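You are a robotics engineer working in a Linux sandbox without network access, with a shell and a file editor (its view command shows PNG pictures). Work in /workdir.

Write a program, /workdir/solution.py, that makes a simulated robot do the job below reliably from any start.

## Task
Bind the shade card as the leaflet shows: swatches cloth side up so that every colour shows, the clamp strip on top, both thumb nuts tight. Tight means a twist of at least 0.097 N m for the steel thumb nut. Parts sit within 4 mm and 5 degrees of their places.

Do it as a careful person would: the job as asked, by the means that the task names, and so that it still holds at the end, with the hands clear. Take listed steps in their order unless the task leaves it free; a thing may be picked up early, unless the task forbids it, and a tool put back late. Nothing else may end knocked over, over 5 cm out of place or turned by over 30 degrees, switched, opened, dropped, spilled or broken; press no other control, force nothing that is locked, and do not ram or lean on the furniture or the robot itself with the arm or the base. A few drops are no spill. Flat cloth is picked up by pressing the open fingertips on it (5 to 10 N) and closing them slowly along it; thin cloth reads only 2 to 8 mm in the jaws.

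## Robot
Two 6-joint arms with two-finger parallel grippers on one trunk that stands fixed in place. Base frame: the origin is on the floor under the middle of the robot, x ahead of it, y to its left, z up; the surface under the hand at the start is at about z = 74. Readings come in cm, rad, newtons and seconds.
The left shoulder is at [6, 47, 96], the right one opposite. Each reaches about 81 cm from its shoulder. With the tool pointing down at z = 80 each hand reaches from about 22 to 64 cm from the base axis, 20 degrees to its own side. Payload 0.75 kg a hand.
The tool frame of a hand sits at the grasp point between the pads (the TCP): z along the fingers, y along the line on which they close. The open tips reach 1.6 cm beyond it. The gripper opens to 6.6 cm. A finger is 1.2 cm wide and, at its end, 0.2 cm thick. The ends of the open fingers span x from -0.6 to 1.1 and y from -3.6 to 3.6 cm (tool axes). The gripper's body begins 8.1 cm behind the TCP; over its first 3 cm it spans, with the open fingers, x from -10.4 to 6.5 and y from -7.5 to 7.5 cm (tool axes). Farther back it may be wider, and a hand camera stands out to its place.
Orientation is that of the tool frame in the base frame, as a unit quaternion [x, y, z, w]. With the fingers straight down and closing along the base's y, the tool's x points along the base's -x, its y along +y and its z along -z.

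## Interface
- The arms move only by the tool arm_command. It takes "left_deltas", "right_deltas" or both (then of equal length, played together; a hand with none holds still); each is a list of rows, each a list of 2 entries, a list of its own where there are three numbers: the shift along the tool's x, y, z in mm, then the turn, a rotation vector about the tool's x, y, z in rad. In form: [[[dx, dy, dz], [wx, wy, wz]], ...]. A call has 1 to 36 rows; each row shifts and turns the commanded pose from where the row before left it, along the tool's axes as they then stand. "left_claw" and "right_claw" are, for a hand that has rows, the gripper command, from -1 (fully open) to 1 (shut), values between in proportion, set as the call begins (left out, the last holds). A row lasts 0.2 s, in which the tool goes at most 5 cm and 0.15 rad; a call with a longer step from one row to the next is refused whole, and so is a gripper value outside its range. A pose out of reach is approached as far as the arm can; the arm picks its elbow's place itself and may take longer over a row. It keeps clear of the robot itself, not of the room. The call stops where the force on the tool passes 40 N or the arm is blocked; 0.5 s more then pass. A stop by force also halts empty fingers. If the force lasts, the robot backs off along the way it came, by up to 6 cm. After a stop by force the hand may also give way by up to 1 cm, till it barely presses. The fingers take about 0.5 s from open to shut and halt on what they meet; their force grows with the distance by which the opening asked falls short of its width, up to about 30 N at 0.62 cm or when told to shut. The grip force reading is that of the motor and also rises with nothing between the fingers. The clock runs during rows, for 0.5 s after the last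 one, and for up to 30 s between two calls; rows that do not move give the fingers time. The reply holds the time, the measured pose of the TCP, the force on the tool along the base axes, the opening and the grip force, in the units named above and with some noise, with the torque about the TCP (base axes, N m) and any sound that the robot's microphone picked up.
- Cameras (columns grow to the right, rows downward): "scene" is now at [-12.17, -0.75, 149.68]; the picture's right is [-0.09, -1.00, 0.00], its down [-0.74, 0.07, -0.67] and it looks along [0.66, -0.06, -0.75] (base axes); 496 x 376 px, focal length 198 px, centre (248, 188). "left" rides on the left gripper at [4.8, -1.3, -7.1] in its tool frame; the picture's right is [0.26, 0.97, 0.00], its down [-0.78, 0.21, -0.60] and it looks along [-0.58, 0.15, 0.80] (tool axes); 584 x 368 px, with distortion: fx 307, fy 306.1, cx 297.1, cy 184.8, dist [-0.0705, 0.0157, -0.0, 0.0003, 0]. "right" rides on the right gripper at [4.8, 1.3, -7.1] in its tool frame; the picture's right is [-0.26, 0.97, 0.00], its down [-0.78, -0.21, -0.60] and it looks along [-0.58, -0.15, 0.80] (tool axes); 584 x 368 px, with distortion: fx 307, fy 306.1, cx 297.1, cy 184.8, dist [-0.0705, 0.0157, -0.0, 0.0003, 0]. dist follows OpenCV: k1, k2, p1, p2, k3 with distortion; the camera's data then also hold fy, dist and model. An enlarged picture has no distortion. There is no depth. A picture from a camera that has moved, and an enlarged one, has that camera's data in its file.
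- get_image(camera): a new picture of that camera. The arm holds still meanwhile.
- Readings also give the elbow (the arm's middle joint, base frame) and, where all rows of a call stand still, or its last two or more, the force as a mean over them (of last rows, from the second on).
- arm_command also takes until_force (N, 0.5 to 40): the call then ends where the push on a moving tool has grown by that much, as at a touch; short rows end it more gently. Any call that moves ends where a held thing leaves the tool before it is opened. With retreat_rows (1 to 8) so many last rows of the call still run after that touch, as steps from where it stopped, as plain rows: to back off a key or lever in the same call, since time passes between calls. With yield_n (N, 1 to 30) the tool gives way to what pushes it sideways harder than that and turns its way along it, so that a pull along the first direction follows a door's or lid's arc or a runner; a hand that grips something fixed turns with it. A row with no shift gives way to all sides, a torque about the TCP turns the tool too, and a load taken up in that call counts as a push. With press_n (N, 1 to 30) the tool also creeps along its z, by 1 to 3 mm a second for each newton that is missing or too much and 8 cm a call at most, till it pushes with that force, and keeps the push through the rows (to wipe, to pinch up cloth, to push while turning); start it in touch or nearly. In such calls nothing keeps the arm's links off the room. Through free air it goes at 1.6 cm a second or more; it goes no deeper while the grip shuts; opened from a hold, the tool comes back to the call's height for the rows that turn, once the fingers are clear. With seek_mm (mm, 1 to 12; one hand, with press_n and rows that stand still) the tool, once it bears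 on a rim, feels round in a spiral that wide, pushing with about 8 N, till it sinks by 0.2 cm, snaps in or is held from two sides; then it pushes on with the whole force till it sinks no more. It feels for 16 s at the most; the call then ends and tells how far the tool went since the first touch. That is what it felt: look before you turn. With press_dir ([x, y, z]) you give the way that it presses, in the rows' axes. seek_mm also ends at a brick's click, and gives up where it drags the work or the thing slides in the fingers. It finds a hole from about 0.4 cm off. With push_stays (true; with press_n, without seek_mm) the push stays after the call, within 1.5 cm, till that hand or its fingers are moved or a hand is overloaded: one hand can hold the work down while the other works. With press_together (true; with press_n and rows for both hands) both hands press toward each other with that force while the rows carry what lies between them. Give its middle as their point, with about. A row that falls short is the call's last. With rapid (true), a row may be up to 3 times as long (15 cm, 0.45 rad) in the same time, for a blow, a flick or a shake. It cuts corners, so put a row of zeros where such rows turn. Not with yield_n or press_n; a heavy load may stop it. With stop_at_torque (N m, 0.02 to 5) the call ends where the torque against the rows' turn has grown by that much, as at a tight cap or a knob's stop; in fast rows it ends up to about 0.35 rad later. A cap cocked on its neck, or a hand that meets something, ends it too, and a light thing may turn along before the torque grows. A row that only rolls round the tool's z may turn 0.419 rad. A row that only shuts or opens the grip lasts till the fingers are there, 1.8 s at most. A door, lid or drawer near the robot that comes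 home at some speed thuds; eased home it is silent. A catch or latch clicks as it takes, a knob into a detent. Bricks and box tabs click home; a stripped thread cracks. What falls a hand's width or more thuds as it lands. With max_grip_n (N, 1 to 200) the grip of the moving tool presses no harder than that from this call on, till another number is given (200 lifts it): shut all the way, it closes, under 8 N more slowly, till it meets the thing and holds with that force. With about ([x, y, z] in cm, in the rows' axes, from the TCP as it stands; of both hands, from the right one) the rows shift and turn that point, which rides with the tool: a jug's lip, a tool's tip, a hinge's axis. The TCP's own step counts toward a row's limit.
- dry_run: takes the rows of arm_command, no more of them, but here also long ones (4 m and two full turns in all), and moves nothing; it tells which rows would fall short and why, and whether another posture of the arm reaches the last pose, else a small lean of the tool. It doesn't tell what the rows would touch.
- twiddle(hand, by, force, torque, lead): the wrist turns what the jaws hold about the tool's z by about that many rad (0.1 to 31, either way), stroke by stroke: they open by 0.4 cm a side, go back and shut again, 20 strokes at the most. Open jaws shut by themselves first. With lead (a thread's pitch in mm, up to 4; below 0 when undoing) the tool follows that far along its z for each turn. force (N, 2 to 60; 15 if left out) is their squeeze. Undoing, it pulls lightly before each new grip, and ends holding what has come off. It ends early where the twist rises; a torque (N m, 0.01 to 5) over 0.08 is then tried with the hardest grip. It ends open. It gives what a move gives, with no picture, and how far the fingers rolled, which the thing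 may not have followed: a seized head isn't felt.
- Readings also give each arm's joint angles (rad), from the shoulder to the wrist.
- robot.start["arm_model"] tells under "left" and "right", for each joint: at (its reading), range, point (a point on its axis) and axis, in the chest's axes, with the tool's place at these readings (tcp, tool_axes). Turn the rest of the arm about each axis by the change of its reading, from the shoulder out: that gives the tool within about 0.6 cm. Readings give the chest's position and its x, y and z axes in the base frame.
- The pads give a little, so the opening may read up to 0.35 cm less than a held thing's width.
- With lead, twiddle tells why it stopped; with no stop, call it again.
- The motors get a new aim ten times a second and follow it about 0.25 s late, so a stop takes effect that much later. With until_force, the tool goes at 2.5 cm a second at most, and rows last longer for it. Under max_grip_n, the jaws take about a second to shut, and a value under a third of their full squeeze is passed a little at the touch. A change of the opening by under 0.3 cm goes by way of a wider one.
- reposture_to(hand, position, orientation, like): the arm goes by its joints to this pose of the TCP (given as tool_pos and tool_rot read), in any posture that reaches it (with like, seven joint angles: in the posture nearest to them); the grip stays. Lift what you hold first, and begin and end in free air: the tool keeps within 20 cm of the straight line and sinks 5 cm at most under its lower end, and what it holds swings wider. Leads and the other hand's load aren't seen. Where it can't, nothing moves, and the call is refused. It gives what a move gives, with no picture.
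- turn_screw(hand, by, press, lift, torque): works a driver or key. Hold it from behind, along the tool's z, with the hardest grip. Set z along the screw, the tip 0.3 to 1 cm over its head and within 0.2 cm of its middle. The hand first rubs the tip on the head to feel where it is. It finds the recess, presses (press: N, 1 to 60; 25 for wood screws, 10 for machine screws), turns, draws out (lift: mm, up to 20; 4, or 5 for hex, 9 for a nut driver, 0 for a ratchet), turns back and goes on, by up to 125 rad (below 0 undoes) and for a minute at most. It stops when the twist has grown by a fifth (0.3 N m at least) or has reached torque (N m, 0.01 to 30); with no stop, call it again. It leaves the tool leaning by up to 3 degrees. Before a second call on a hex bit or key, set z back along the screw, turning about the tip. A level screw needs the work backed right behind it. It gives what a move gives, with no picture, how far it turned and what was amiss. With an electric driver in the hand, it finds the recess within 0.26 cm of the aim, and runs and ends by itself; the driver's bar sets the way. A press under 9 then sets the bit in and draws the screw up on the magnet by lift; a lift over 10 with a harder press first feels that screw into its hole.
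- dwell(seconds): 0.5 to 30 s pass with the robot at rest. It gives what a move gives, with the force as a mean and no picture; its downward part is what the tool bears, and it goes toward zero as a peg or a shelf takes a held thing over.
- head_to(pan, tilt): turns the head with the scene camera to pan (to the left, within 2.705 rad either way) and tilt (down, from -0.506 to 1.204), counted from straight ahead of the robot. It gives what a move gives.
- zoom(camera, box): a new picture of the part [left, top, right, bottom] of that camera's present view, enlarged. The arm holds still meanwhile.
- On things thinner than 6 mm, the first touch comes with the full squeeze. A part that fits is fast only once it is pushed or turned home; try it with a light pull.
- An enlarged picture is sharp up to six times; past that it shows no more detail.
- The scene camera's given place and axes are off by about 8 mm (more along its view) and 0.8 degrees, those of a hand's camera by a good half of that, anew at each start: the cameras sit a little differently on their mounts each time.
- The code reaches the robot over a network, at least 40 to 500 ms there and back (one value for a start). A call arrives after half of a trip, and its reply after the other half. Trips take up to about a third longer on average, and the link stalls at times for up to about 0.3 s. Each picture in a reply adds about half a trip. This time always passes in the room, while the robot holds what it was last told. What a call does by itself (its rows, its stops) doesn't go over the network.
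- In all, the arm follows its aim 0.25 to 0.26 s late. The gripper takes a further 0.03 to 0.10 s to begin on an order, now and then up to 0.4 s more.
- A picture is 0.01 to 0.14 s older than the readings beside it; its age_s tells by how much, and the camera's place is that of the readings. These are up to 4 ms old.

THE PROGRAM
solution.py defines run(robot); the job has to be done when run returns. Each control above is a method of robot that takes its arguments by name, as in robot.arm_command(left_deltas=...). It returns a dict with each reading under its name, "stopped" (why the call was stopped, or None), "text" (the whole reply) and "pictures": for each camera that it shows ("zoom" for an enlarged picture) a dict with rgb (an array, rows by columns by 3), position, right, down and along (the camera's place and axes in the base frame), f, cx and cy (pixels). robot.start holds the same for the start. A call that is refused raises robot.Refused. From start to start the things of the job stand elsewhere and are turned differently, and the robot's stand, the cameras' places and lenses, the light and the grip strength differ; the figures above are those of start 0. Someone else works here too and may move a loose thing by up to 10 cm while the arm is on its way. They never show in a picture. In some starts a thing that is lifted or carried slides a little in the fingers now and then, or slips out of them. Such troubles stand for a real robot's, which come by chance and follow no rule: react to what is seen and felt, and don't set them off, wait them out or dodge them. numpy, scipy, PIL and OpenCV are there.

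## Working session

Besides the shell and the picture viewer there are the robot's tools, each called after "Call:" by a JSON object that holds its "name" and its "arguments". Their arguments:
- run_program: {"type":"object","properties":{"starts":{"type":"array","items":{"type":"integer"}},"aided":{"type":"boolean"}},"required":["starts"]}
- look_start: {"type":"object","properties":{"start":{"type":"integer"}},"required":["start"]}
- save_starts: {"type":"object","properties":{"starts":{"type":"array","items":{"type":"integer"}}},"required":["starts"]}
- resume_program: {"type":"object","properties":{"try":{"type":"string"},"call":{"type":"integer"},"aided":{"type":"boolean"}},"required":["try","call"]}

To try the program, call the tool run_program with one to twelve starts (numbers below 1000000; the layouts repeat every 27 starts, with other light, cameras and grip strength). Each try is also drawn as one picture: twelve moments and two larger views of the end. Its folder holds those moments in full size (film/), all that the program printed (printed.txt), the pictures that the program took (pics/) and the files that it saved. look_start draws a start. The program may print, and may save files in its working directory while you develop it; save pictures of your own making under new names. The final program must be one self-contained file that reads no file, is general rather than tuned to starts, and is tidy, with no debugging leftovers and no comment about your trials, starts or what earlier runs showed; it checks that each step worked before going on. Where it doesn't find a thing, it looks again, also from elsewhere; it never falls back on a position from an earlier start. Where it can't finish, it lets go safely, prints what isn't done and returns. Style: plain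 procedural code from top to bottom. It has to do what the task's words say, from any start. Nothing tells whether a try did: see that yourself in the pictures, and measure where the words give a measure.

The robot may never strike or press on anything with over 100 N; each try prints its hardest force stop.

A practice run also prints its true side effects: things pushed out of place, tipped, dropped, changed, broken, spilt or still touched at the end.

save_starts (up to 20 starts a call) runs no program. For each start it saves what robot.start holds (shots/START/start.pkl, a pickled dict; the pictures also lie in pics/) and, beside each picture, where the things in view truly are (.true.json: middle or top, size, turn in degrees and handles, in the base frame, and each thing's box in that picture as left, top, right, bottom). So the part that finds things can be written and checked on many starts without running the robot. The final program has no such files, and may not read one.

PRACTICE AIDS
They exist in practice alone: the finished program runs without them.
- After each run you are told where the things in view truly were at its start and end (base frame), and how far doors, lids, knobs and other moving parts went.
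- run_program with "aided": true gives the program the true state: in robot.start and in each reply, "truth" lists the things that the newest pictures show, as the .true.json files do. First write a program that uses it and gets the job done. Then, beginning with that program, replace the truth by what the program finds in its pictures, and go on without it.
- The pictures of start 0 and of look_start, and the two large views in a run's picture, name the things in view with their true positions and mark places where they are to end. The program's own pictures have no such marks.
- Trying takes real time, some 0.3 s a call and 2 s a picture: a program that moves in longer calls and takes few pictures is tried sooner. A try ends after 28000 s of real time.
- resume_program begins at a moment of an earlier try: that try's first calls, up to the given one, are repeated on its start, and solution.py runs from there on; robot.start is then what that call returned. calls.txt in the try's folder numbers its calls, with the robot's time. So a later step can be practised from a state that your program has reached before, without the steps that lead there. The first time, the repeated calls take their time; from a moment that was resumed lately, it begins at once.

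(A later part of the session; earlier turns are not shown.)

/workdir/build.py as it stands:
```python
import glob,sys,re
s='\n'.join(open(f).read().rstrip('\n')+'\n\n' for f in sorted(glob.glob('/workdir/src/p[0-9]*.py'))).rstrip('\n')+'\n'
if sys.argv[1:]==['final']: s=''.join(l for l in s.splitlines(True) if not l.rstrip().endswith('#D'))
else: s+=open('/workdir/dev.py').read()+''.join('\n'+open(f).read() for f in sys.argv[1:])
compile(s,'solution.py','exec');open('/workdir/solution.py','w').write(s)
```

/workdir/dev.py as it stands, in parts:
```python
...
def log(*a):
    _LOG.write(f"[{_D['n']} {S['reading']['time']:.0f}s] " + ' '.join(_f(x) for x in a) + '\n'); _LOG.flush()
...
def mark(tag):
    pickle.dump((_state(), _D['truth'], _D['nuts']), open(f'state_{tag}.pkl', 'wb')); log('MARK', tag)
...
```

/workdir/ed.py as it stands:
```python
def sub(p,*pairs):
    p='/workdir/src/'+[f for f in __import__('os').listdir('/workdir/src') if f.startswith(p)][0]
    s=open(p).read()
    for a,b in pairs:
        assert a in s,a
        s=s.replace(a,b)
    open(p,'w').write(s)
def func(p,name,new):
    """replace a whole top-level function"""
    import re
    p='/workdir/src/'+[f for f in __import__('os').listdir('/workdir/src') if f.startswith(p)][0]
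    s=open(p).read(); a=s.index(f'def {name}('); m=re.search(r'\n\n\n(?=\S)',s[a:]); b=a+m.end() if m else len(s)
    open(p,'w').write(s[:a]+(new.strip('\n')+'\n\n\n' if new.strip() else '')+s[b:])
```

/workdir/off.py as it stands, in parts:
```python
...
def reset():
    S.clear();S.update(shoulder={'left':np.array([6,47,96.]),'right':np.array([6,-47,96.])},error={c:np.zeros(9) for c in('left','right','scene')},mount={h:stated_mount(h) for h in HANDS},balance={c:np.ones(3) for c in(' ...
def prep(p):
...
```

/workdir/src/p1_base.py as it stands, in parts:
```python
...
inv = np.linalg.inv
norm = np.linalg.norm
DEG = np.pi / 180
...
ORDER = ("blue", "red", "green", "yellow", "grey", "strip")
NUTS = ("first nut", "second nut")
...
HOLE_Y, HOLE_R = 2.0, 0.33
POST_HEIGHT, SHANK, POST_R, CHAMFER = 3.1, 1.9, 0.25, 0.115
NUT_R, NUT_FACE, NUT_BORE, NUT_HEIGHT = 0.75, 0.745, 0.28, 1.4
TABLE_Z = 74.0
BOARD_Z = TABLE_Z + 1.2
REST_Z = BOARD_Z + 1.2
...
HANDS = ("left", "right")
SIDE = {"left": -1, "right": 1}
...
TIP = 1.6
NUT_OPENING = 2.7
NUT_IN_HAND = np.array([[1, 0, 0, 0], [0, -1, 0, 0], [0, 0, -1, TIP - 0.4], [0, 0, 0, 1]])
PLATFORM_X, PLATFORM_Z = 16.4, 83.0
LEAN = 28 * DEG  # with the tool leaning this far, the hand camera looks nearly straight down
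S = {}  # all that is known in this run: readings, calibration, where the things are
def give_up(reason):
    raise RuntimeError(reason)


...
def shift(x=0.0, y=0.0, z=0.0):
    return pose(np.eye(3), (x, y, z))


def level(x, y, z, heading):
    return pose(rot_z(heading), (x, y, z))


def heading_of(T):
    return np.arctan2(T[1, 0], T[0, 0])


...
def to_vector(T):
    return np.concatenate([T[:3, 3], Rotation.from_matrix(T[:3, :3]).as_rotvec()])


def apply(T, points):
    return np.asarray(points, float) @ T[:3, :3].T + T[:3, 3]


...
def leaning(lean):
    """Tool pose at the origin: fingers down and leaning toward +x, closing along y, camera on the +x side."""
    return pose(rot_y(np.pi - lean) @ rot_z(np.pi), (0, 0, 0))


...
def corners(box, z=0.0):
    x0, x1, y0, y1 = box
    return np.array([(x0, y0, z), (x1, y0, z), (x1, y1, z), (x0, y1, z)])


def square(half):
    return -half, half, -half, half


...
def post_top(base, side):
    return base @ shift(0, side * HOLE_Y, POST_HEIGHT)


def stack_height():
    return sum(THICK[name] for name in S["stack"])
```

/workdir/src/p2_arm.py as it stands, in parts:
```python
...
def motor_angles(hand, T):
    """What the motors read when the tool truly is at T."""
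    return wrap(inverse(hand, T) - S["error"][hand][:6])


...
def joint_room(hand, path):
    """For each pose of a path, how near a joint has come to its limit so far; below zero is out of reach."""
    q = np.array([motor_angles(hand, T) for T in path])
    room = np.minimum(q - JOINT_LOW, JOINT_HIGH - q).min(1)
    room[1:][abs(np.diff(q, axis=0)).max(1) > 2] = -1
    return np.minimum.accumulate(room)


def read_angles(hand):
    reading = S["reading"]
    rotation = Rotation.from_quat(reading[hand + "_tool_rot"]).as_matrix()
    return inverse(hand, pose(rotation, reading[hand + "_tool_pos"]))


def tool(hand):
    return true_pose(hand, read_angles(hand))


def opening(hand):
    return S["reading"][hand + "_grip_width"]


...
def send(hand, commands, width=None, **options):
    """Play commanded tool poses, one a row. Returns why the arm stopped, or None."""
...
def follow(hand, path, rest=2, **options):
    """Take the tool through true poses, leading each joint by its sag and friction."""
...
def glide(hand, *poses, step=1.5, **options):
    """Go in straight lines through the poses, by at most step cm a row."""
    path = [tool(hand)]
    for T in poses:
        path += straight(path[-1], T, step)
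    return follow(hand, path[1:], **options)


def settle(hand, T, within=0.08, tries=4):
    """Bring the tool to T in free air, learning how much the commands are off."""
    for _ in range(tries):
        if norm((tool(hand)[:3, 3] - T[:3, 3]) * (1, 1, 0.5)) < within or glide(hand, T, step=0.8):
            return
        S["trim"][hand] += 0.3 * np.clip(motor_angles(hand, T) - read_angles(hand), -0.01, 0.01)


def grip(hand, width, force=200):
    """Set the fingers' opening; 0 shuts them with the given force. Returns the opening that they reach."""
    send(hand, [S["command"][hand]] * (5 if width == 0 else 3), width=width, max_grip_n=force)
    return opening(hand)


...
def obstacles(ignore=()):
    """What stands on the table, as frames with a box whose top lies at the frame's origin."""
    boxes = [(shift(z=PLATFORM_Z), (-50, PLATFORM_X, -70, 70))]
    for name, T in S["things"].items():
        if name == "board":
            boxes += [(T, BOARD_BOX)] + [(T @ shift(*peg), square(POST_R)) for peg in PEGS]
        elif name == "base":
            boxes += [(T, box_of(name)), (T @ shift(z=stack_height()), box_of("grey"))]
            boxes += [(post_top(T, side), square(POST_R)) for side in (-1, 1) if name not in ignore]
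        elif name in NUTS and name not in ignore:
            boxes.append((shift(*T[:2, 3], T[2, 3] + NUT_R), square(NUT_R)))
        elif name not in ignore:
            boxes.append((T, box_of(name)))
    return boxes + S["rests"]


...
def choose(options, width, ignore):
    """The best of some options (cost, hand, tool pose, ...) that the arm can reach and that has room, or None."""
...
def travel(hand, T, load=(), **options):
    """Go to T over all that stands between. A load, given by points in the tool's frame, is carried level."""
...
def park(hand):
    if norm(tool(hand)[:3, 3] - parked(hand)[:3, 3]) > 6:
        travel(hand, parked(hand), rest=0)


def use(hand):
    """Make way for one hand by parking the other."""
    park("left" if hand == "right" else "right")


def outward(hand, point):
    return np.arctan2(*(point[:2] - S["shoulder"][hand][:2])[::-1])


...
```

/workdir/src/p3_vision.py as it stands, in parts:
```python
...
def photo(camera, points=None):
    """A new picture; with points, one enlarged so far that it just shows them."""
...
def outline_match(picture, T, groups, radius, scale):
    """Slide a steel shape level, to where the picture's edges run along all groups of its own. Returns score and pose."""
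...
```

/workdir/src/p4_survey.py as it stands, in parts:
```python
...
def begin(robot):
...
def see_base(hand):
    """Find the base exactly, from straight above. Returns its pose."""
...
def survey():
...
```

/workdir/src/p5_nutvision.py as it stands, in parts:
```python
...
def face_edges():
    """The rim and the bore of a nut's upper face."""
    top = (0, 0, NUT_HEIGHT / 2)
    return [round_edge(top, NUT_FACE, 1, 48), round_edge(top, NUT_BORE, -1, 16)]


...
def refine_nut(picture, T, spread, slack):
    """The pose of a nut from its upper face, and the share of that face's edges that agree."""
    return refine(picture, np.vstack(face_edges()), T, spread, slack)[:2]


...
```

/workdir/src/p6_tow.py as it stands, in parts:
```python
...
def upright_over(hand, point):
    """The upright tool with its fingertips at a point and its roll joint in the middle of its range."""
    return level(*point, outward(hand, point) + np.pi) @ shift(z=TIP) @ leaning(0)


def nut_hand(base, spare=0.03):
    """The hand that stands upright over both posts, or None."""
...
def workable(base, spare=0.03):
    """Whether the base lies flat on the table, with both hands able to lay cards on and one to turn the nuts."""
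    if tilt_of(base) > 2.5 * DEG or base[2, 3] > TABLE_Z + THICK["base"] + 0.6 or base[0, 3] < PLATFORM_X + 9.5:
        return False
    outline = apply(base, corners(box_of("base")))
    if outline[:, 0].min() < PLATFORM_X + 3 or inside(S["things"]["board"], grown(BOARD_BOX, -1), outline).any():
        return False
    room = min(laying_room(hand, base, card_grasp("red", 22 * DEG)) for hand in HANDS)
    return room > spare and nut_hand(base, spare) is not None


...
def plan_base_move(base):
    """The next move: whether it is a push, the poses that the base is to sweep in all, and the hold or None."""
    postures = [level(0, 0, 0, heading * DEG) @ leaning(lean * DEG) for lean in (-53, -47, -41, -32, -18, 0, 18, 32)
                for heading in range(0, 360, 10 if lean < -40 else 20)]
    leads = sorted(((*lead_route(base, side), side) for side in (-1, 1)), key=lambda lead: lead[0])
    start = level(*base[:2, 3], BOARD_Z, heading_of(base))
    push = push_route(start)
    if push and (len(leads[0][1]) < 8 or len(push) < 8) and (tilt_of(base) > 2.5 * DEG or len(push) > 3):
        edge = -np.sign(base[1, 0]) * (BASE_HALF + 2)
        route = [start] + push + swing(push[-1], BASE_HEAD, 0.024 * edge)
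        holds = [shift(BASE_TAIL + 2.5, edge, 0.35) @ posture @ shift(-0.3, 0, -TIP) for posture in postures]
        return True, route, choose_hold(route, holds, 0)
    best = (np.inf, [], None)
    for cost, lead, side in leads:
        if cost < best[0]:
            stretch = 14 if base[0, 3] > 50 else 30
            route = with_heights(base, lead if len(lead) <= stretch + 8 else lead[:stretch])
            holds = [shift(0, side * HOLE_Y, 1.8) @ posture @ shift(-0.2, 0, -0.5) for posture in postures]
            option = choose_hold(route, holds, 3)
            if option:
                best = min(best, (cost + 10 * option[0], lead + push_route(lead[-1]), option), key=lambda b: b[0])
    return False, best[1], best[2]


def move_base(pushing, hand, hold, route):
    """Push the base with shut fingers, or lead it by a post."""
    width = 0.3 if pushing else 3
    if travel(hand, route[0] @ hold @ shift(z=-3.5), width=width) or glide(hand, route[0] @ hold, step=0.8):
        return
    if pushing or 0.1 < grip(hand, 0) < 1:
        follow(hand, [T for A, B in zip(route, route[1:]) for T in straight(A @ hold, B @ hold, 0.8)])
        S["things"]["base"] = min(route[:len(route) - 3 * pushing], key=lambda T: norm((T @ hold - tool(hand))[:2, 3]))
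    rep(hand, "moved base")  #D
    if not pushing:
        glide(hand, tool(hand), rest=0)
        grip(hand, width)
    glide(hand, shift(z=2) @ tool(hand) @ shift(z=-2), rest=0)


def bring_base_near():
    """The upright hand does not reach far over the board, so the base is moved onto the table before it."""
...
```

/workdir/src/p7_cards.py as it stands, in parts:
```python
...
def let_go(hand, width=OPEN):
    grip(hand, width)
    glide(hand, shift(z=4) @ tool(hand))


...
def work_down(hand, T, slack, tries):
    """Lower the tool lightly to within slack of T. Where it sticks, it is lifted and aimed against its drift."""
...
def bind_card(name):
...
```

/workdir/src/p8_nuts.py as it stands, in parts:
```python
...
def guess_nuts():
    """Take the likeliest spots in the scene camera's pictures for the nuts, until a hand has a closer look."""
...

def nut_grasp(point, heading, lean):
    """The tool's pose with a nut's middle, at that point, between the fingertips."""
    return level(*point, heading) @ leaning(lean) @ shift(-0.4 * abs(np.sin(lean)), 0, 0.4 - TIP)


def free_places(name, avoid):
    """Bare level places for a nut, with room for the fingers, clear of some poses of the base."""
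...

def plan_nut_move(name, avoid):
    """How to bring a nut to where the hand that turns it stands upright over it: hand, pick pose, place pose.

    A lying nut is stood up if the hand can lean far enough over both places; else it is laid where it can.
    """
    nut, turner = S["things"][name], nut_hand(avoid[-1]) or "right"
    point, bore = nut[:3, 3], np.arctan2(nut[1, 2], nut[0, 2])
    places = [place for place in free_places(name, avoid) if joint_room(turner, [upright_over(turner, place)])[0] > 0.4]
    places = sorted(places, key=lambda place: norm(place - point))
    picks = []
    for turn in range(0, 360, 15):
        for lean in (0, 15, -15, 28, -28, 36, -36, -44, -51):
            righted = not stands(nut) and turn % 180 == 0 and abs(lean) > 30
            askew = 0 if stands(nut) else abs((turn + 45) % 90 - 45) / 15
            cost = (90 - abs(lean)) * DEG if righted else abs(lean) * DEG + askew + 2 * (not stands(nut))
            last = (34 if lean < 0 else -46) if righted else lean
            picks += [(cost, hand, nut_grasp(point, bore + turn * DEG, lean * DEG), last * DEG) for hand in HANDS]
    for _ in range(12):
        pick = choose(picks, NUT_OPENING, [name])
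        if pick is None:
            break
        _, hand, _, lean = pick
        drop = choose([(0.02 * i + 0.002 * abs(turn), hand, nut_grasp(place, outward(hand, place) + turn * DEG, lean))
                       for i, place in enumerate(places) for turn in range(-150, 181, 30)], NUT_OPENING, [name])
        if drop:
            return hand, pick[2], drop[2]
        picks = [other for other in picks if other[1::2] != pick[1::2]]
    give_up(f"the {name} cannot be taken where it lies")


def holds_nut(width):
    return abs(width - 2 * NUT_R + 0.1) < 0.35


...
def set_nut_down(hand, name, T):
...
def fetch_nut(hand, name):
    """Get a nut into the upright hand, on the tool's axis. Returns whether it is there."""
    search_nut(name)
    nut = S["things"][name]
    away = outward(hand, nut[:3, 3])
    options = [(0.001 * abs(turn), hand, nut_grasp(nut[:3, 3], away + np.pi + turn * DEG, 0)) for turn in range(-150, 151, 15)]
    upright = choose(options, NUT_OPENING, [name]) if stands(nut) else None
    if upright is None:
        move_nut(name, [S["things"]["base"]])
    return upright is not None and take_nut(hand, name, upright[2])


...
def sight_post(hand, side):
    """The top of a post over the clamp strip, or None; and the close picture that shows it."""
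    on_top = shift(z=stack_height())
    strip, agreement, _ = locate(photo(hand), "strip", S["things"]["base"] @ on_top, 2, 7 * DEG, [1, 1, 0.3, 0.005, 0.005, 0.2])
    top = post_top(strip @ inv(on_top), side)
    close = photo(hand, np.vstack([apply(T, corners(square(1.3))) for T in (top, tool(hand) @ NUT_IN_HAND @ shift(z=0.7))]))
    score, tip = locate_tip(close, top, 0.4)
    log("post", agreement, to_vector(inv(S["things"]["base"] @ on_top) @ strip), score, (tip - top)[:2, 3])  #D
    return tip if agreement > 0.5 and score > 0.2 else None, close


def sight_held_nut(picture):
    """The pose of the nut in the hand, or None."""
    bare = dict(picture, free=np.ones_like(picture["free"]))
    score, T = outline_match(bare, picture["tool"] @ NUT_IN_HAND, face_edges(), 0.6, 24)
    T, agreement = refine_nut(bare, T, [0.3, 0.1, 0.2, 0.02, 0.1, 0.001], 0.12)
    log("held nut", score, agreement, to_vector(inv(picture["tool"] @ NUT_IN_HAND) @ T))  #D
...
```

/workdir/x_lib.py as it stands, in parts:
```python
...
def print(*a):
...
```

```bash
cd /workdir && cut -c1-170 runs/024_start14/log.txt
```

```text
[0 537s] resumed /workdir/runs/022_start14/state_over.pkl
[1 540s] down [-0.01 -0.29 -0.5 ] q6 -0.47 lag 0.46 Tq 0.08 1.33 17.10
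[4 544s] nut 0.93 0.91 [ 29.44 -10.34   0.59] ([([29.8, -10.6, 78.5], -161.0)], 176.0)
[8 560s] rolled [-0.03  0.09 -1.03] q6 2.85 lag 0.37 Tq 0.04 1.37 10.00
[11 565s] nut 0.92 0.97 [ 29.41 -10.39   0.49] ([([29.7, -10.6, 78.4], -128.0)], 175.0)
[16 582s] rolled [-0.13  0.03 -1.03] q6 2.85 lag 0.62 Tq 0.03 1.37 10.20
[19 588s] nut 0.93 0.92 [ 29.29 -10.44   0.42] ([([29.6, -10.7, 78.3], -83.0)], 175.0)
[23 608s] rolled [-0.28 -0.08 -1.04] q6 2.84 lag 5.10 Tq 0.00 1.37 9.80
[26 613s] nut 0.93 0.95 [ 29.17 -10.47   0.35] ([([29.5, -10.7, 78.2], -38.0)], 175.0)
[30 634s] rolled [-0.4  -0.28 -1.04] q6 2.84 lag 3.87 Tq 0.03 1.37 9.90
[33 639s] nut 0.88 0.95 [ 29.12 -10.59   0.3 ] ([([29.4, -10.8, 78.2], 8.0)], 174.0)
[36 657s] rolled [-0.55 -0.4  -1.  ] q6 2.85 lag 3.33 Tq 0.02 1.37 9.80
[39 662s] nut 0.84 0.95 [ 28.91 -10.73   0.24] ([([29.3, -11.0, 78.1], 53.0)], 174.0)
[44 681s] rolled [-0.65 -0.62 -1.03] q6 2.85 lag -2.34 Tq 0.02 1.37 10.20
[47 687s] nut 0.79 0.97 [ 28.85 -10.88   0.17] ([([29.2, -11.1, 78.0], 98.0)], 174.0)
[50 703s] rolled [-0.81 -0.52 -0.89] q6 2.85 lag 0.23 Tq 0.05 1.37 10.00
[53 708s] nut 0.79 0.97 [ 28.59 -11.03   0.09] ([([28.9, -11.3, 78.0], -173.0)], 173.0)
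[58 728s] rolled [-0.91 -0.57 -0.64] q6 2.85 lag 2.18 Tq -0.05 1.37 10.10
[61 733s] nut 0.81 0.95 [ 28.52 -11.02   0.13] ([([28.8, -11.2, 78.0], -176.0)], 173.0)
[66 756s] rolled [-0.94 -0.55 -0.69] q6 2.85 lag -0.86 Tq 0.00 1.37 9.80
[69 762s] nut 0.80 0.97 [ 28.45 -11.05   0.11] ([([28.8, -11.3, 78.0], -178.0)], 172.0)
[74 785s] rolled [-1.   -0.55 -0.78] q6 2.85 lag 4.41 Tq 0.02 1.37 10.40
[77 790s] nut 0.78 0.97 [ 28.41 -11.07   0.1 ] ([([28.8, -11.3, 78.0], 180.0)], 172.0)
[82 812s] rolled [-1.06 -0.62 -0.87] q6 2.85 lag 1.61 Tq 0.02 1.40 11.60
[85 817s] nut 0.79 0.95 [ 28.32 -11.1    0.1 ] ([([28.7, -11.3, 78.0], 178.0)], 172.0)
[88 825s] STOP arm_command stopped in row 5 (right hand): the torque grew by the amount asked; the commanded pose is now the measured one
[88 825s] rolled [-1.13 -0.69 -0.85] q6 -2.44 lag 0.00 Tq 0.01 1.37 10.30
[91 829s] step [-1.14 -0.69 -0.86] q6 -2.41 lag 12.48 Tq 0.09 1.30 32.70
[96 837s] [0.01, 0.05, 0.0, 0.04] 6.04 ([([28.7, -11.3, 78.0], 176.0)], 172.0)
[97 838s] step [-1.13 -0.68 -0.87] q6 -2.37 lag 10.13 Tq 0.09 1.30 33.00
[102 846s] [0.05, 0.06, 0.07, 0.03] 4.29 ([([28.7, -11.3, 78.0], 174.0)], 172.0)
[103 848s] step [-1.14 -0.69 -0.87] q6 -2.32 lag 6.00 Tq 0.12 1.30 32.80
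[108 856s] [0.06, 0.05, 0.11, 0.03] 6.00 ([([28.7, -11.3, 78.0], 172.0)], 172.0)
[109 857s] step [-1.14 -0.69 -0.88] q6 -2.28 lag 8.49 Tq 0.19 1.30 32.60
[114 865s] [0.07, 0.07, 0.01, 0.03] -1.97 ([([28.7, -11.3, 78.0], 170.0)], 172.0)
[115 867s] step [-1.14 -0.69 -0.89] q6 -2.26 lag 21.39 Tq 0.20 1.30 32.90
[120 875s] [0.13, 0.07, 0.04, 0.05] 4.82 ([([28.6, -11.3, 78.0], 168.0)], 172.0)
[121 876s] step [-1.15 -0.72 -0.9 ] q6 -2.21 lag 15.12 Tq 0.21 1.30 33.20
[126 884s] [0.17, 0.13, 0.1, 0.11] 4.59 ([([28.6, -11.3, 78.0], 166.0)], 172.0)
[127 886s] step [-1.17 -0.73 -0.92] q6 -2.17 lag 18.94 Tq 0.27 1.30 32.80
[132 894s] [0.16, 0.1, 0.09, 0.1] 10.67 ([([28.6, -11.3, 78.0], 164.0)], 172.0)
[133 895s] step [-1.18 -0.75 -0.93] q6 -2.13 lag 11.12 Tq 0.18 1.33 33.10
[138 903s] [0.11, 0.07, 0.06, 0.1] 0.56 ([([28.6, -11.4, 78.0], 162.0)], 172.0)
[139 905s] step [-1.18 -0.74 -0.93] q6 -2.09 lag 19.37 Tq 0.24 1.30 32.60
[144 913s] [0.12, 0.12, 0.11, 0.11] 3.61 ([([28.6, -11.4, 78.0], 160.0)], 172.0)
[145 914s] step [-1.17 -0.74 -0.94] q6 -2.05 lag 9.76 Tq 0.18 1.33 33.40
[150 922s] [0.13, 0.1, 0.1, 0.1] 2.54 ([([28.6, -11.4, 78.0], 159.0)], 172.0)
[151 924s] step [-1.19 -0.75 -0.94] q6 -2.01 lag 19.57 Tq 0.29 1.33 33.00
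[156 932s] [0.11, 0.12, 0.06, 0.06] 3.02 ([([28.6, -11.4, 78.0], 158.0)], 172.0)
[157 934s] step [-1.21 -0.75 -0.95] q6 -1.97 lag 9.96 Tq 0.20 1.33 33.00
[162 942s] [0.1, 0.11, 0.08, 0.09] -3.51 ([([28.6, -11.4, 78.0], 157.0)], 172.0)
[163 943s] step [-1.21 -0.76 -0.94] q6 -1.93 lag 16.34 Tq 0.24 1.37 32.70
[168 951s] [0.13, 0.11, 0.07, 0.09] 4.02 ([([28.6, -11.4, 78.0], 156.0)], 172.0)
[169 953s] step [-1.22 -0.76 -0.95] q6 -1.90 lag 20.68 Tq 0.19 1.37 32.80
[174 960s] [0.16, 0.09, 0.09, 0.08] 7.46 ([([28.6, -11.4, 78.0], 155.0)], 172.0)
[175 960s] end BASE [27.8, -2.8, 76.1] 262.00 0
[175 960s] real 1242.93 cpu 2.06
```

```bash
cd /workdir; python - <<'E'
from ed import *
sub('p1',('np.array([[1, 0, 0, 0], [0, -1, 0, 0], [0, 0, -1, TIP - 0.4], [0, 0, 0, 1]])','np.array([[1, 0, 0, 0.3], [0, -1, 0, 0], [0, 0, -1, TIP - 0.4], [0, 0, 0, 1]])  # in the middle of the pads'),
 ('TABLE_Z = 74.0\n','TWIST = 0.18  # N m; tight is 0.097, and the rest allows for the wrist\'s coarse sense of torque\nTABLE_Z = 74.0\n'))
sub('p2',('boxes += [(post_top(T, side), square(POST_R)) for','boxes += [(post_top(T, side), square(NUT_R)) for'))
sub('p4',('stack=[], ','stack=[], started=set(), tight=set(), '))
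sub('p6',('base[0, 3] < PLATFORM_X + 9.5','base[0, 3] < PLATFORM_X + 7.5 + 25 * spare'),('outline[:, 0].min() < PLATFORM_X + 3 ','outline[:, 0].min() < PLATFORM_X + 1 + 25 * spare '),
 ('return room > spare and','return (room > spare or "strip" in S["stack"]) and'),
 ('            holds = [shift(0, side * HOLE_Y, 1.8) @','            height = max(1.8, stack_height() + 1.45)\n            holds = [shift(0, side * HOLE_Y, height) @'),
 ('0.1 < grip(hand, 0) < 1:','0.1 < grip(hand, 0) < 1.7:'))
func('p8','nut_grasp','''
def nut_grasp(point, heading, lean):
    """The tool's pose with a nut's middle, at that point, between the fingertips."""
    return level(*point, heading) @ leaning(lean) @ shift(*-NUT_IN_HAND[:3, 3])
''')
sub('p8',('''def plan_nut_move(''','''def choose_nut_place(hand, name, lean, near, avoid):
    """The tool's pose to set a nut down where the hand that turns it can stand upright, or None."""
    turner = nut_hand(avoid[-1]) or "right"
    places = [place for place in free_places(name, avoid) if joint_room(turner, [upright_over(turner, place)])[0] > 0.4]
    option = choose([(0.03 * norm(place - near) + 0.002 * abs(turn), hand, nut_grasp(place, outward(hand, place) + turn * DEG, lean))
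                     for place in places for turn in range(-150, 181, 30)], NUT_OPENING, [name])
    return option and option[2]


def plan_nut_move('''),
('''    nut, turner = S["things"][name], nut_hand(avoid[-1]) or "right"
''','''    nut = S["things"][name]
'''),
('''    places = [place for place in free_places(name, avoid) if joint_room(turner, [upright_over(turner, place)])[0] > 0.4]
    places = sorted(places, key=lambda place: norm(place - point))
    picks = []''','    picks = []'),
('''        drop = choose([(0.02 * i + 0.002 * abs(turn), hand, nut_grasp(place, outward(hand, place) + turn * DEG, lean))
                       for i, place in enumerate(places) for turn in range(-150, 181, 30)], NUT_OPENING, [name])
        if drop:
            return hand, pick[2], drop[2]
''','''        place = choose_nut_place(hand, name, lean, point, avoid)
        if place is not None:
            return hand, pick[2], place
'''))
E
cat >> src/p8_nuts.py <<'E'


def start_nut(hand, name, side):
    """Slip the held nut over the tip of a post. Returns whether it sits there; if not, it is set aside again."""
    tip = post_top(S["things"]["base"], side)
    heading = min((heading_of(tip), heading_of(tip) + np.pi),
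                  key=lambda heading: abs(motor_angles(hand, nut_grasp(tip[:3, 3], heading, 0))[5]))
    for _ in range(4):
        travel(hand, nut_grasp(tip[:3, 3] + (0, 0, 1.5), heading, 0) @ shift(-2.4), load=(0, 0, 2))
        if not holds_nut(opening(hand)):
            let_go(hand, NUT_OPENING)
            return False
        tip, picture = sight_post(hand, side)
        held = sight_held_nut(picture)
        if tip is None or held is None or norm(to_vector(inv(NUT_IN_HAND) @ held) * (1, 1, 1, 3, 3, 0)) > 0.45:
            S["base seen by"] = None
            break
        touching = nut_grasp(tip[:3, 3] + (0, 0, NUT_HEIGHT / 2), heading, 0) @ shift(*(NUT_IN_HAND - held)[:3, 3])
        glide(hand, shift(z=0.8) @ touching, shift(z=0.3) @ touching, step=0.6)
        settle(hand, shift(z=0.25) @ touching, within=0.05)
        log("over", to_vector(inv(touching) @ tool(hand)))  #D
        if work_down(hand, shift(z=-0.8) @ touching, 0.5, 4) and holds_nut(opening(hand)):
            return True
    place = choose_nut_place(hand, name, 0, tool(hand)[:3, 3], [S["things"]["base"]])
    if place is None:
        give_up(f"there is no place to set the {name} down")
    set_nut_down(hand, name, place)
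    return False


def rolled(hand, point, angle):
    """The upright tool round a nut at that point, with the wrist rolled clockwise by that angle from its middle."""
    T = nut_grasp(point, 0, 0)
    return nut_grasp(point, SIDE[hand] * motor_angles(hand, T)[5] - angle, 0)


def grip_afresh(hand, seat):
    """Open, roll the wrist back and take hold of the nut on its post again. Returns where the nut is, or None."""
    grip(hand, NUT_OPENING)
    back = -STROKE - SIDE[hand] * read_angles(hand)[5]
    send(hand, [S["command"][hand] @ level(0, 0, 0, back * part) for part in (1 / 3, 2 / 3, 1)])
    picture = photo(hand, seat + corners(square(2), 1))
    picture["free"][:] = 1
    nut = outline_match(picture, shift(*seat) @ shift(z=0.3), face_edges(), 0.9, 24)[1]
    nut, agreement = refine_nut(picture, nut, [1, 1, 1, 0.01, 0.01, 0.001], 0.12)
    log("on post", agreement, nut[:3, 3] - seat, [(t["centre"][2], t["yaw"]) for t in _D["nuts"]])  #D
    if agreement < 0.6:
        return None
    settle(hand, rolled(hand, (*nut[:2, 3], seat[2]), -STROKE), within=0.1, tries=2)
    return nut[:3, 3] if holds_nut(grip(hand, 0)) else None


def tighten(hand, side):
    """Run a nut down its post, stroke by stroke, and twist it tight. Returns whether it is, or None if none is there."""
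    seat = apply(S["things"]["base"], (0, side * HOLE_Y, stack_height() + NUT_HEIGHT / 2 + 0.1))
    if norm(apply(tool(hand), NUT_IN_HAND[:3, 3]) - seat) > 1:
        travel(hand, rolled(hand, seat + (0, 0, 1.8), -STROKE), width=NUT_OPENING)
    snug = False
    for _ in range(16):
        nut = grip_afresh(hand, seat)
        if nut is None:
            return None
        first = np.array([*nut[:2], seat[2]])
        if snug:
            path = [rolled(hand, first, 0.03 * i - STROKE) for i in range(1, 33)]
        else:
            path = [rolled(hand, first + (seat - first) * part, STROKE * (2 * part - 1)) for part in np.arange(1, 41) / 40]
        stopped = "torque" in (follow(hand, path, rest=0, stop_at_torque=TWIST if snug else TWIST / 2) or "")
        log("stroke", snug, stopped, SIDE[hand] * read_angles(hand)[5] + STROKE, S["reading"][hand + "_gripper_force"])  #D
        if snug and stopped:
            return nut[2] < seat[2] + 0.25
        snug = stopped
    return False


def screw_nut(name, side):
    missed = 0
    for _ in range(12):
        bring_base_near()
        hand = nut_hand(S["things"]["base"])
        if name in S["started"] or (fetch_nut(hand, name) and start_nut(hand, name, side)):
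            S["started"].add(name)
            use(hand)
            tight = tighten(hand, side)
            globals().get("extra", lambda *a: 0)(hand, side)  #D
            let_go(hand, NUT_OPENING)
            if tight:
                S["tight"].add(name)
                return
            see_base(hand)
            missed += tight is None
            if tight is None and missed % 2 == 0:
                S["started"].discard(name)
    give_up(f"the {name} does not go on tight")
E
python - <<'E'
from ed import *
sub('p8',('''    return tip if agreement > 0.5 and score > 0.2 else None, close
''','''    if agreement < 0.5 or score < 0.2:
        return None, close
    S["things"]["base"], S["base seen by"] = tip @ inv(post_top(np.eye(4), side)), hand
    return tip, close
'''))
sub('p1',('NUT_OPENING = 2.7\n','NUT_OPENING = 2.7\nSTROKE = 2.85  # the wrist rolls this far to either side of its middle\n'))
E
cat > src/p9_run.py <<'E'
# ---------------------------------------------------------------- the job

def clear_hands():
    for hand in HANDS:
        park(hand)


def run(robot):
    begin(robot)
    try:
        survey()
        guess_nuts()
        mark("cal")  #D
        for name in ORDER:
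            bind_card(name)
        mark("cards")  #D
        for name, side in zip(NUTS, (1, -1)):
            screw_nut(name, side)
        print("The shade card is bound and both nuts are tight.")
    except (RuntimeError, robot.Refused) as trouble:
        log(traceback.format_exc())  #D
        left = [name for name in ORDER + NUTS if name not in S["stack"] and name not in S["tight"]]
        print(f"Stopped, since {trouble}. Not done: {', '.join(left)}.")
    clear_hands()
E
cat > h5.py <<'E'
def extra(hand, side):
    if side == 1: return
    P = apply(tool(hand), NUT_IN_HAND[:3, 3])
    for tq in (0.1, 0.15, 0.2, 0.25, 0.3, 0.35, 0.45):
        a = SIDE[hand] * read_angles(hand)[5]
        st = follow(hand, [rolled(hand, P, a + 0.03 * i) for i in range(1, 25)], rest=0, stop_at_torque=tq)
        photo(hand, P + corners(square(2), 1))
        log('TQ', tq, bool(st), (SIDE[hand] * read_angles(hand)[5] - a) / DEG, [(t['centre'][2], t['yaw']) for t in _D['nuts']], _D['truth']['base']['yaw'])
        if not st: break
E
python build.py h5.py
```

```text
(no output)
```

Call:
{"name": "run_program", "arguments": {"starts": [2,6,12,20], "aided": true}}

```text
start 2: the program ran to its end; ended at 4099 s after 1493 calls; force stops 0; side effects: none; picture: runs/025_start2/film.png
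truly, at the start (base frame, cm): shade card base middle [57.4, 0.8, 77.3], turned -83.0 degrees; blue swatch middle [55.0, -22.0, 76.6], turned -90.0 degrees; red swatch middle [55.0, 17.5, 76.6], turned -90.0 degrees; green swatch middle [53.0, 37.5, 76.6], turned -90.0 degrees; yellow swatch middle [52.0, -11.5, 76.6], turned -90.0 degrees; grey swatch middle [51.0, 27.5, 76.6], turned -90.0 degrees; clamp strip middle [59.0, -33.0, 76.6], turned -90.0 degrees; steel thumb nut middle [37.5, -35.7, 74.7], turned 88.0 degrees; steel thumb nut middle [67.8, -17.4, 75.9], turned -56.0 degrees; swatch board middle [55.0, 3.0, 75.2], turned -90.0 degrees; pink face towel middle [44.4, -52.6, 76.3], its own corners [[52.6, -52.9, 75.7], [50.3, -60.6, 74.7], [46.8, -62.8, 75.8], [36.8, -45.2, 81.9]], 38% lying open
truly, at the end (base frame, cm): shade card base middle [32.1, 2.1, 76.1], turned 10.0 degrees; blue swatch middle [32.0, 2.3, 75.4], turned 9.0 degrees; red swatch middle [31.7, 3.7, 75.7], turned 9.0 degrees; green swatch middle [31.3, 5.1, 76.0], turned 8.0 degrees; yellow swatch middle [31.1, 6.5, 76.3], turned 8.0 degrees; grey swatch middle [30.9, 7.8, 76.6], turned 8.0 degrees; clamp strip middle [30.6, 10.3, 77.0], turned 8.0 degrees; steel thumb nut middle [28.7, 10.0, 78.0], turned 176.0 degrees; pink face towel middle [44.4, -52.6, 76.3], its own corners [[52.6, -52.9, 75.7], [50.3, -60.6, 74.7], [46.8, -62.8, 75.8], [36.8, -45.2, 81.9]], 38% lying open; towel basket middle [54.5, -53.6, 77.0], turned -90.0 degrees; green face towel middle [63.2, -54.0, 76.9], its own corners [[57.7, -46.2, 75.7], [62.2, -53.4, 74.7], [71.9, -62.7, 79.5], [63.5, -44.5, 76.9]], 29% lying open
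Stopped, since the first nut does not go on tight. Not done: first nut, second nut.

start 6: the program ran to its end; ended at 788 s after 377 calls; force stops 1, the hardest at 40 N; side effects: none; picture: runs/025_start6/film.png
truly, at the start (base frame, cm): shade card base middle [32.4, 12.5, 77.0], turned 10.0 degrees; blue swatch middle [52.0, -17.6, 76.6], turned -87.0 degrees; red swatch middle [50.2, 21.9, 76.6], turned -87.0 degrees; green swatch middle [47.4, 41.8, 76.6], turned -87.0 degrees; yellow swatch middle [48.5, -7.2, 76.6], turned -87.0 degrees; grey swatch middle [45.8, 31.7, 76.6], turned -87.0 degrees; clamp strip middle [56.5, -28.4, 76.6], turned -87.0 degrees; steel thumb nut middle [59.1, -37.2, 74.7], turned 6.0 degrees; steel thumb nut middle [65.6, -13.5, 75.9], turned 125.0 degrees; swatch board middle [50.9, 7.4, 75.2], turned -87.0 degrees
truly, at the end (base frame, cm): shade card base middle [30.6, 4.6, 76.1], turned 2.0 degrees; blue swatch middle [30.6, 4.9, 75.4], turned 3.0 degrees; red swatch middle [30.4, 6.3, 75.7], turned 2.0 degrees; green swatch middle [30.4, 7.7, 76.0], turned 2.0 degrees; yellow swatch middle [30.4, 9.0, 76.3], turned 2.0 degrees; grey swatch middle [30.3, 10.5, 76.6], turned 2.0 degrees; clamp strip middle [30.2, 13.0, 77.0], turned 2.0 degrees; steel thumb nut middle [60.3, -37.1, 74.7], turned 6.0 degrees; pink face towel middle [44.4, -52.6, 76.3], its own corners [[52.6, -52.9, 75.7], [50.3, -60.5, 74.7], [46.8, -62.8, 75.8], [36.8, -45.2, 81.9]], 38% lying open; towel basket middle [54.5, -53.6, 77.0], turned -90.0 degrees; green face towel middle [63.2, -53.9, 76.9], its own corners [[57.7, -46.2, 75.7], [62.2, -53.4, 74.7], [71.9, -62.7, 79.5], [63.5, -44.5, 76.9]], 29% lying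 open
Stopped, since the first nut does not go on tight. Not done: first nut, second nut.

start 12: the program ran to its end; ended at 924 s after 402 calls; force stops 0; side effects: none; picture: runs/025_start12/film.png
truly, at the start (base frame, cm): shade card base middle [41.6, 7.5, 77.3], turned 110.0 degrees; blue swatch middle [53.9, -18.7, 76.6], turned -90.0 degrees; red swatch middle [53.9, 20.8, 76.6], turned -90.0 degrees; green swatch middle [51.9, 40.8, 76.6], turned -90.0 degrees; yellow swatch middle [50.9, -8.2, 76.6], turned -90.0 degrees; grey swatch middle [49.9, 30.8, 76.6], turned -90.0 degrees; clamp strip middle [57.8, -29.7, 76.6], turned -90.0 degrees; steel thumb nut middle [42.2, -5.0, 75.9], turned 27.0 degrees; steel thumb nut middle [38.1, -11.7, 75.9], turned 71.0 degrees; swatch board middle [53.9, 6.3, 75.2], turned -90.0 degrees; pink face towel middle [44.4, -52.6, 76.3], its own corners [[52.6, -52.9, 75.7], [50.3, -60.5, 74.7], [46.8, -62.8, 75.8], [36.8, -45.2, 81.9]], 38% lying open
truly, at the end (base frame, cm): shade card base middle [28.1, -0.4, 76.1], turned 155.0 degrees; blue swatch middle [27.9, -0.7, 75.4], turned 156.0 degrees; red swatch middle [27.4, -2.0, 75.7], turned 156.0 degrees; green swatch middle [26.9, -3.3, 76.0], turned 155.0 degrees; yellow swatch middle [26.2, -4.5, 76.3], turned 155.0 degrees; grey swatch middle [25.8, -5.8, 76.6], turned 154.0 degrees; clamp strip middle [24.6, -8.1, 77.0], turned 154.0 degrees; steel thumb nut middle [26.4, -8.9, 78.0], turned 35.0 degrees; steel thumb nut middle [22.8, -7.2, 78.0], turned 70.0 degrees; pink face towel middle [44.4, -52.6, 76.3], its own corners [[52.6, -52.9, 75.7], [50.3, -60.5, 74.7], [46.8, -62.8, 75.8], [36.8, -45.2, 81.9]], 38%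 lying open; towel basket middle [54.5, -53.6, 77.0], turned -90.0 degrees; green face towel middle [63.2, -53.9, 76.9], its own corners [[57.7, -46.2, 75.7], [62.2, -53.4, 74.7], [71.9, -62.7, 79.5], [63.5, -44.5, 76.9]], 29% lying open
The shade card is bound and both nuts are tight.

start 20: the program ran to its end; ended at 3313 s after 1231 calls; force stops 2, the hardest at 49 N; side effects: none; picture: runs/025_start20/film.png
truly, at the start (base frame, cm): shade card base middle [45.2, -3.4, 77.3], turned -90.0 degrees; blue swatch middle [50.8, -24.0, 76.6], turned -92.0 degrees; red swatch middle [52.1, 15.4, 76.6], turned -92.0 degrees; green swatch middle [50.8, 35.5, 76.6], turned -92.0 degrees; yellow swatch middle [48.1, -13.4, 76.6], turned -92.0 degrees; grey swatch middle [48.5, 25.6, 76.6], turned -92.0 degrees; clamp strip middle [54.4, -35.2, 76.6], turned -92.0 degrees; steel thumb nut middle [60.9, -35.8, 75.9], turned -76.0 degrees; steel thumb nut middle [60.6, -17.9, 75.9], turned -115.0 degrees; swatch board middle [51.6, 1.0, 75.2], turned -92.0 degrees; pink face towel middle [44.4, -57.6, 76.3], its own corners [[52.6, -57.9, 75.7], [50.3, -65.5, 74.7], [46.8, -67.8, 75.8], [36.8, -50.2, 81.9]], 38% lying open
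truly, at the end (base frame, cm): shade card base middle [27.7, 1.5, 76.1], turned 2.0 degrees; blue swatch middle [27.8, 1.8, 75.4], turned 2.0 degrees; red swatch middle [27.6, 3.3, 75.7], turned 1.0 degrees; green swatch middle [27.6, 4.6, 76.0], turned 1.0 degrees; yellow swatch middle [27.5, 6.0, 76.3], turned 1.0 degrees; grey swatch middle [27.5, 7.4, 76.6], turned 1.0 degrees; clamp strip middle [27.4, 9.9, 77.0], turned 1.0 degrees; steel thumb nut middle [29.5, 10.0, 78.0], turned -105.0 degrees; pink face towel middle [44.4, -57.6, 76.3], its own corners [[52.6, -57.9, 75.7], [50.3, -65.5, 74.7], [46.8, -67.8, 75.8], [36.8, -50.2, 81.9]], 38% lying open; towel basket middle [54.5, -58.6, 77.0], turned -90.0 degrees; green face towel middle [63.2, -58.9, 76.9], its own corners [[57.7, -51.2, 75.7], [62.2, -58.4, 74.7], [71.9, -67.7, 79.5], [63.5, -49.5, 76.9]], 29% lying open
Stopped, since the second nut is not in sight. Not done: second nut.
```

```bash
cd /workdir && wc -l src/* dev.py h5.py && ls runs | tail -20
```

```text
  160 src/p1_base.py
  274 src/p2_arm.py
  428 src/p3_vision.py
  166 src/p4_survey.py
   66 src/p5_nutvision.py
  180 src/p6_tow.py
  182 src/p7_cards.py
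  287 src/p8_nuts.py
   24 src/p9_run.py
   59 dev.py
    9 h5.py
 1835 total
018_start9
019_start14
019_start19
019_start26
019_start7
020_start13
020_start14
020_start19
020_start7
021_start10
021_start14
021_start19
021_start22
022_start14
023_start14
024_start14
025_start12
025_start2
025_start20
025_start6
```

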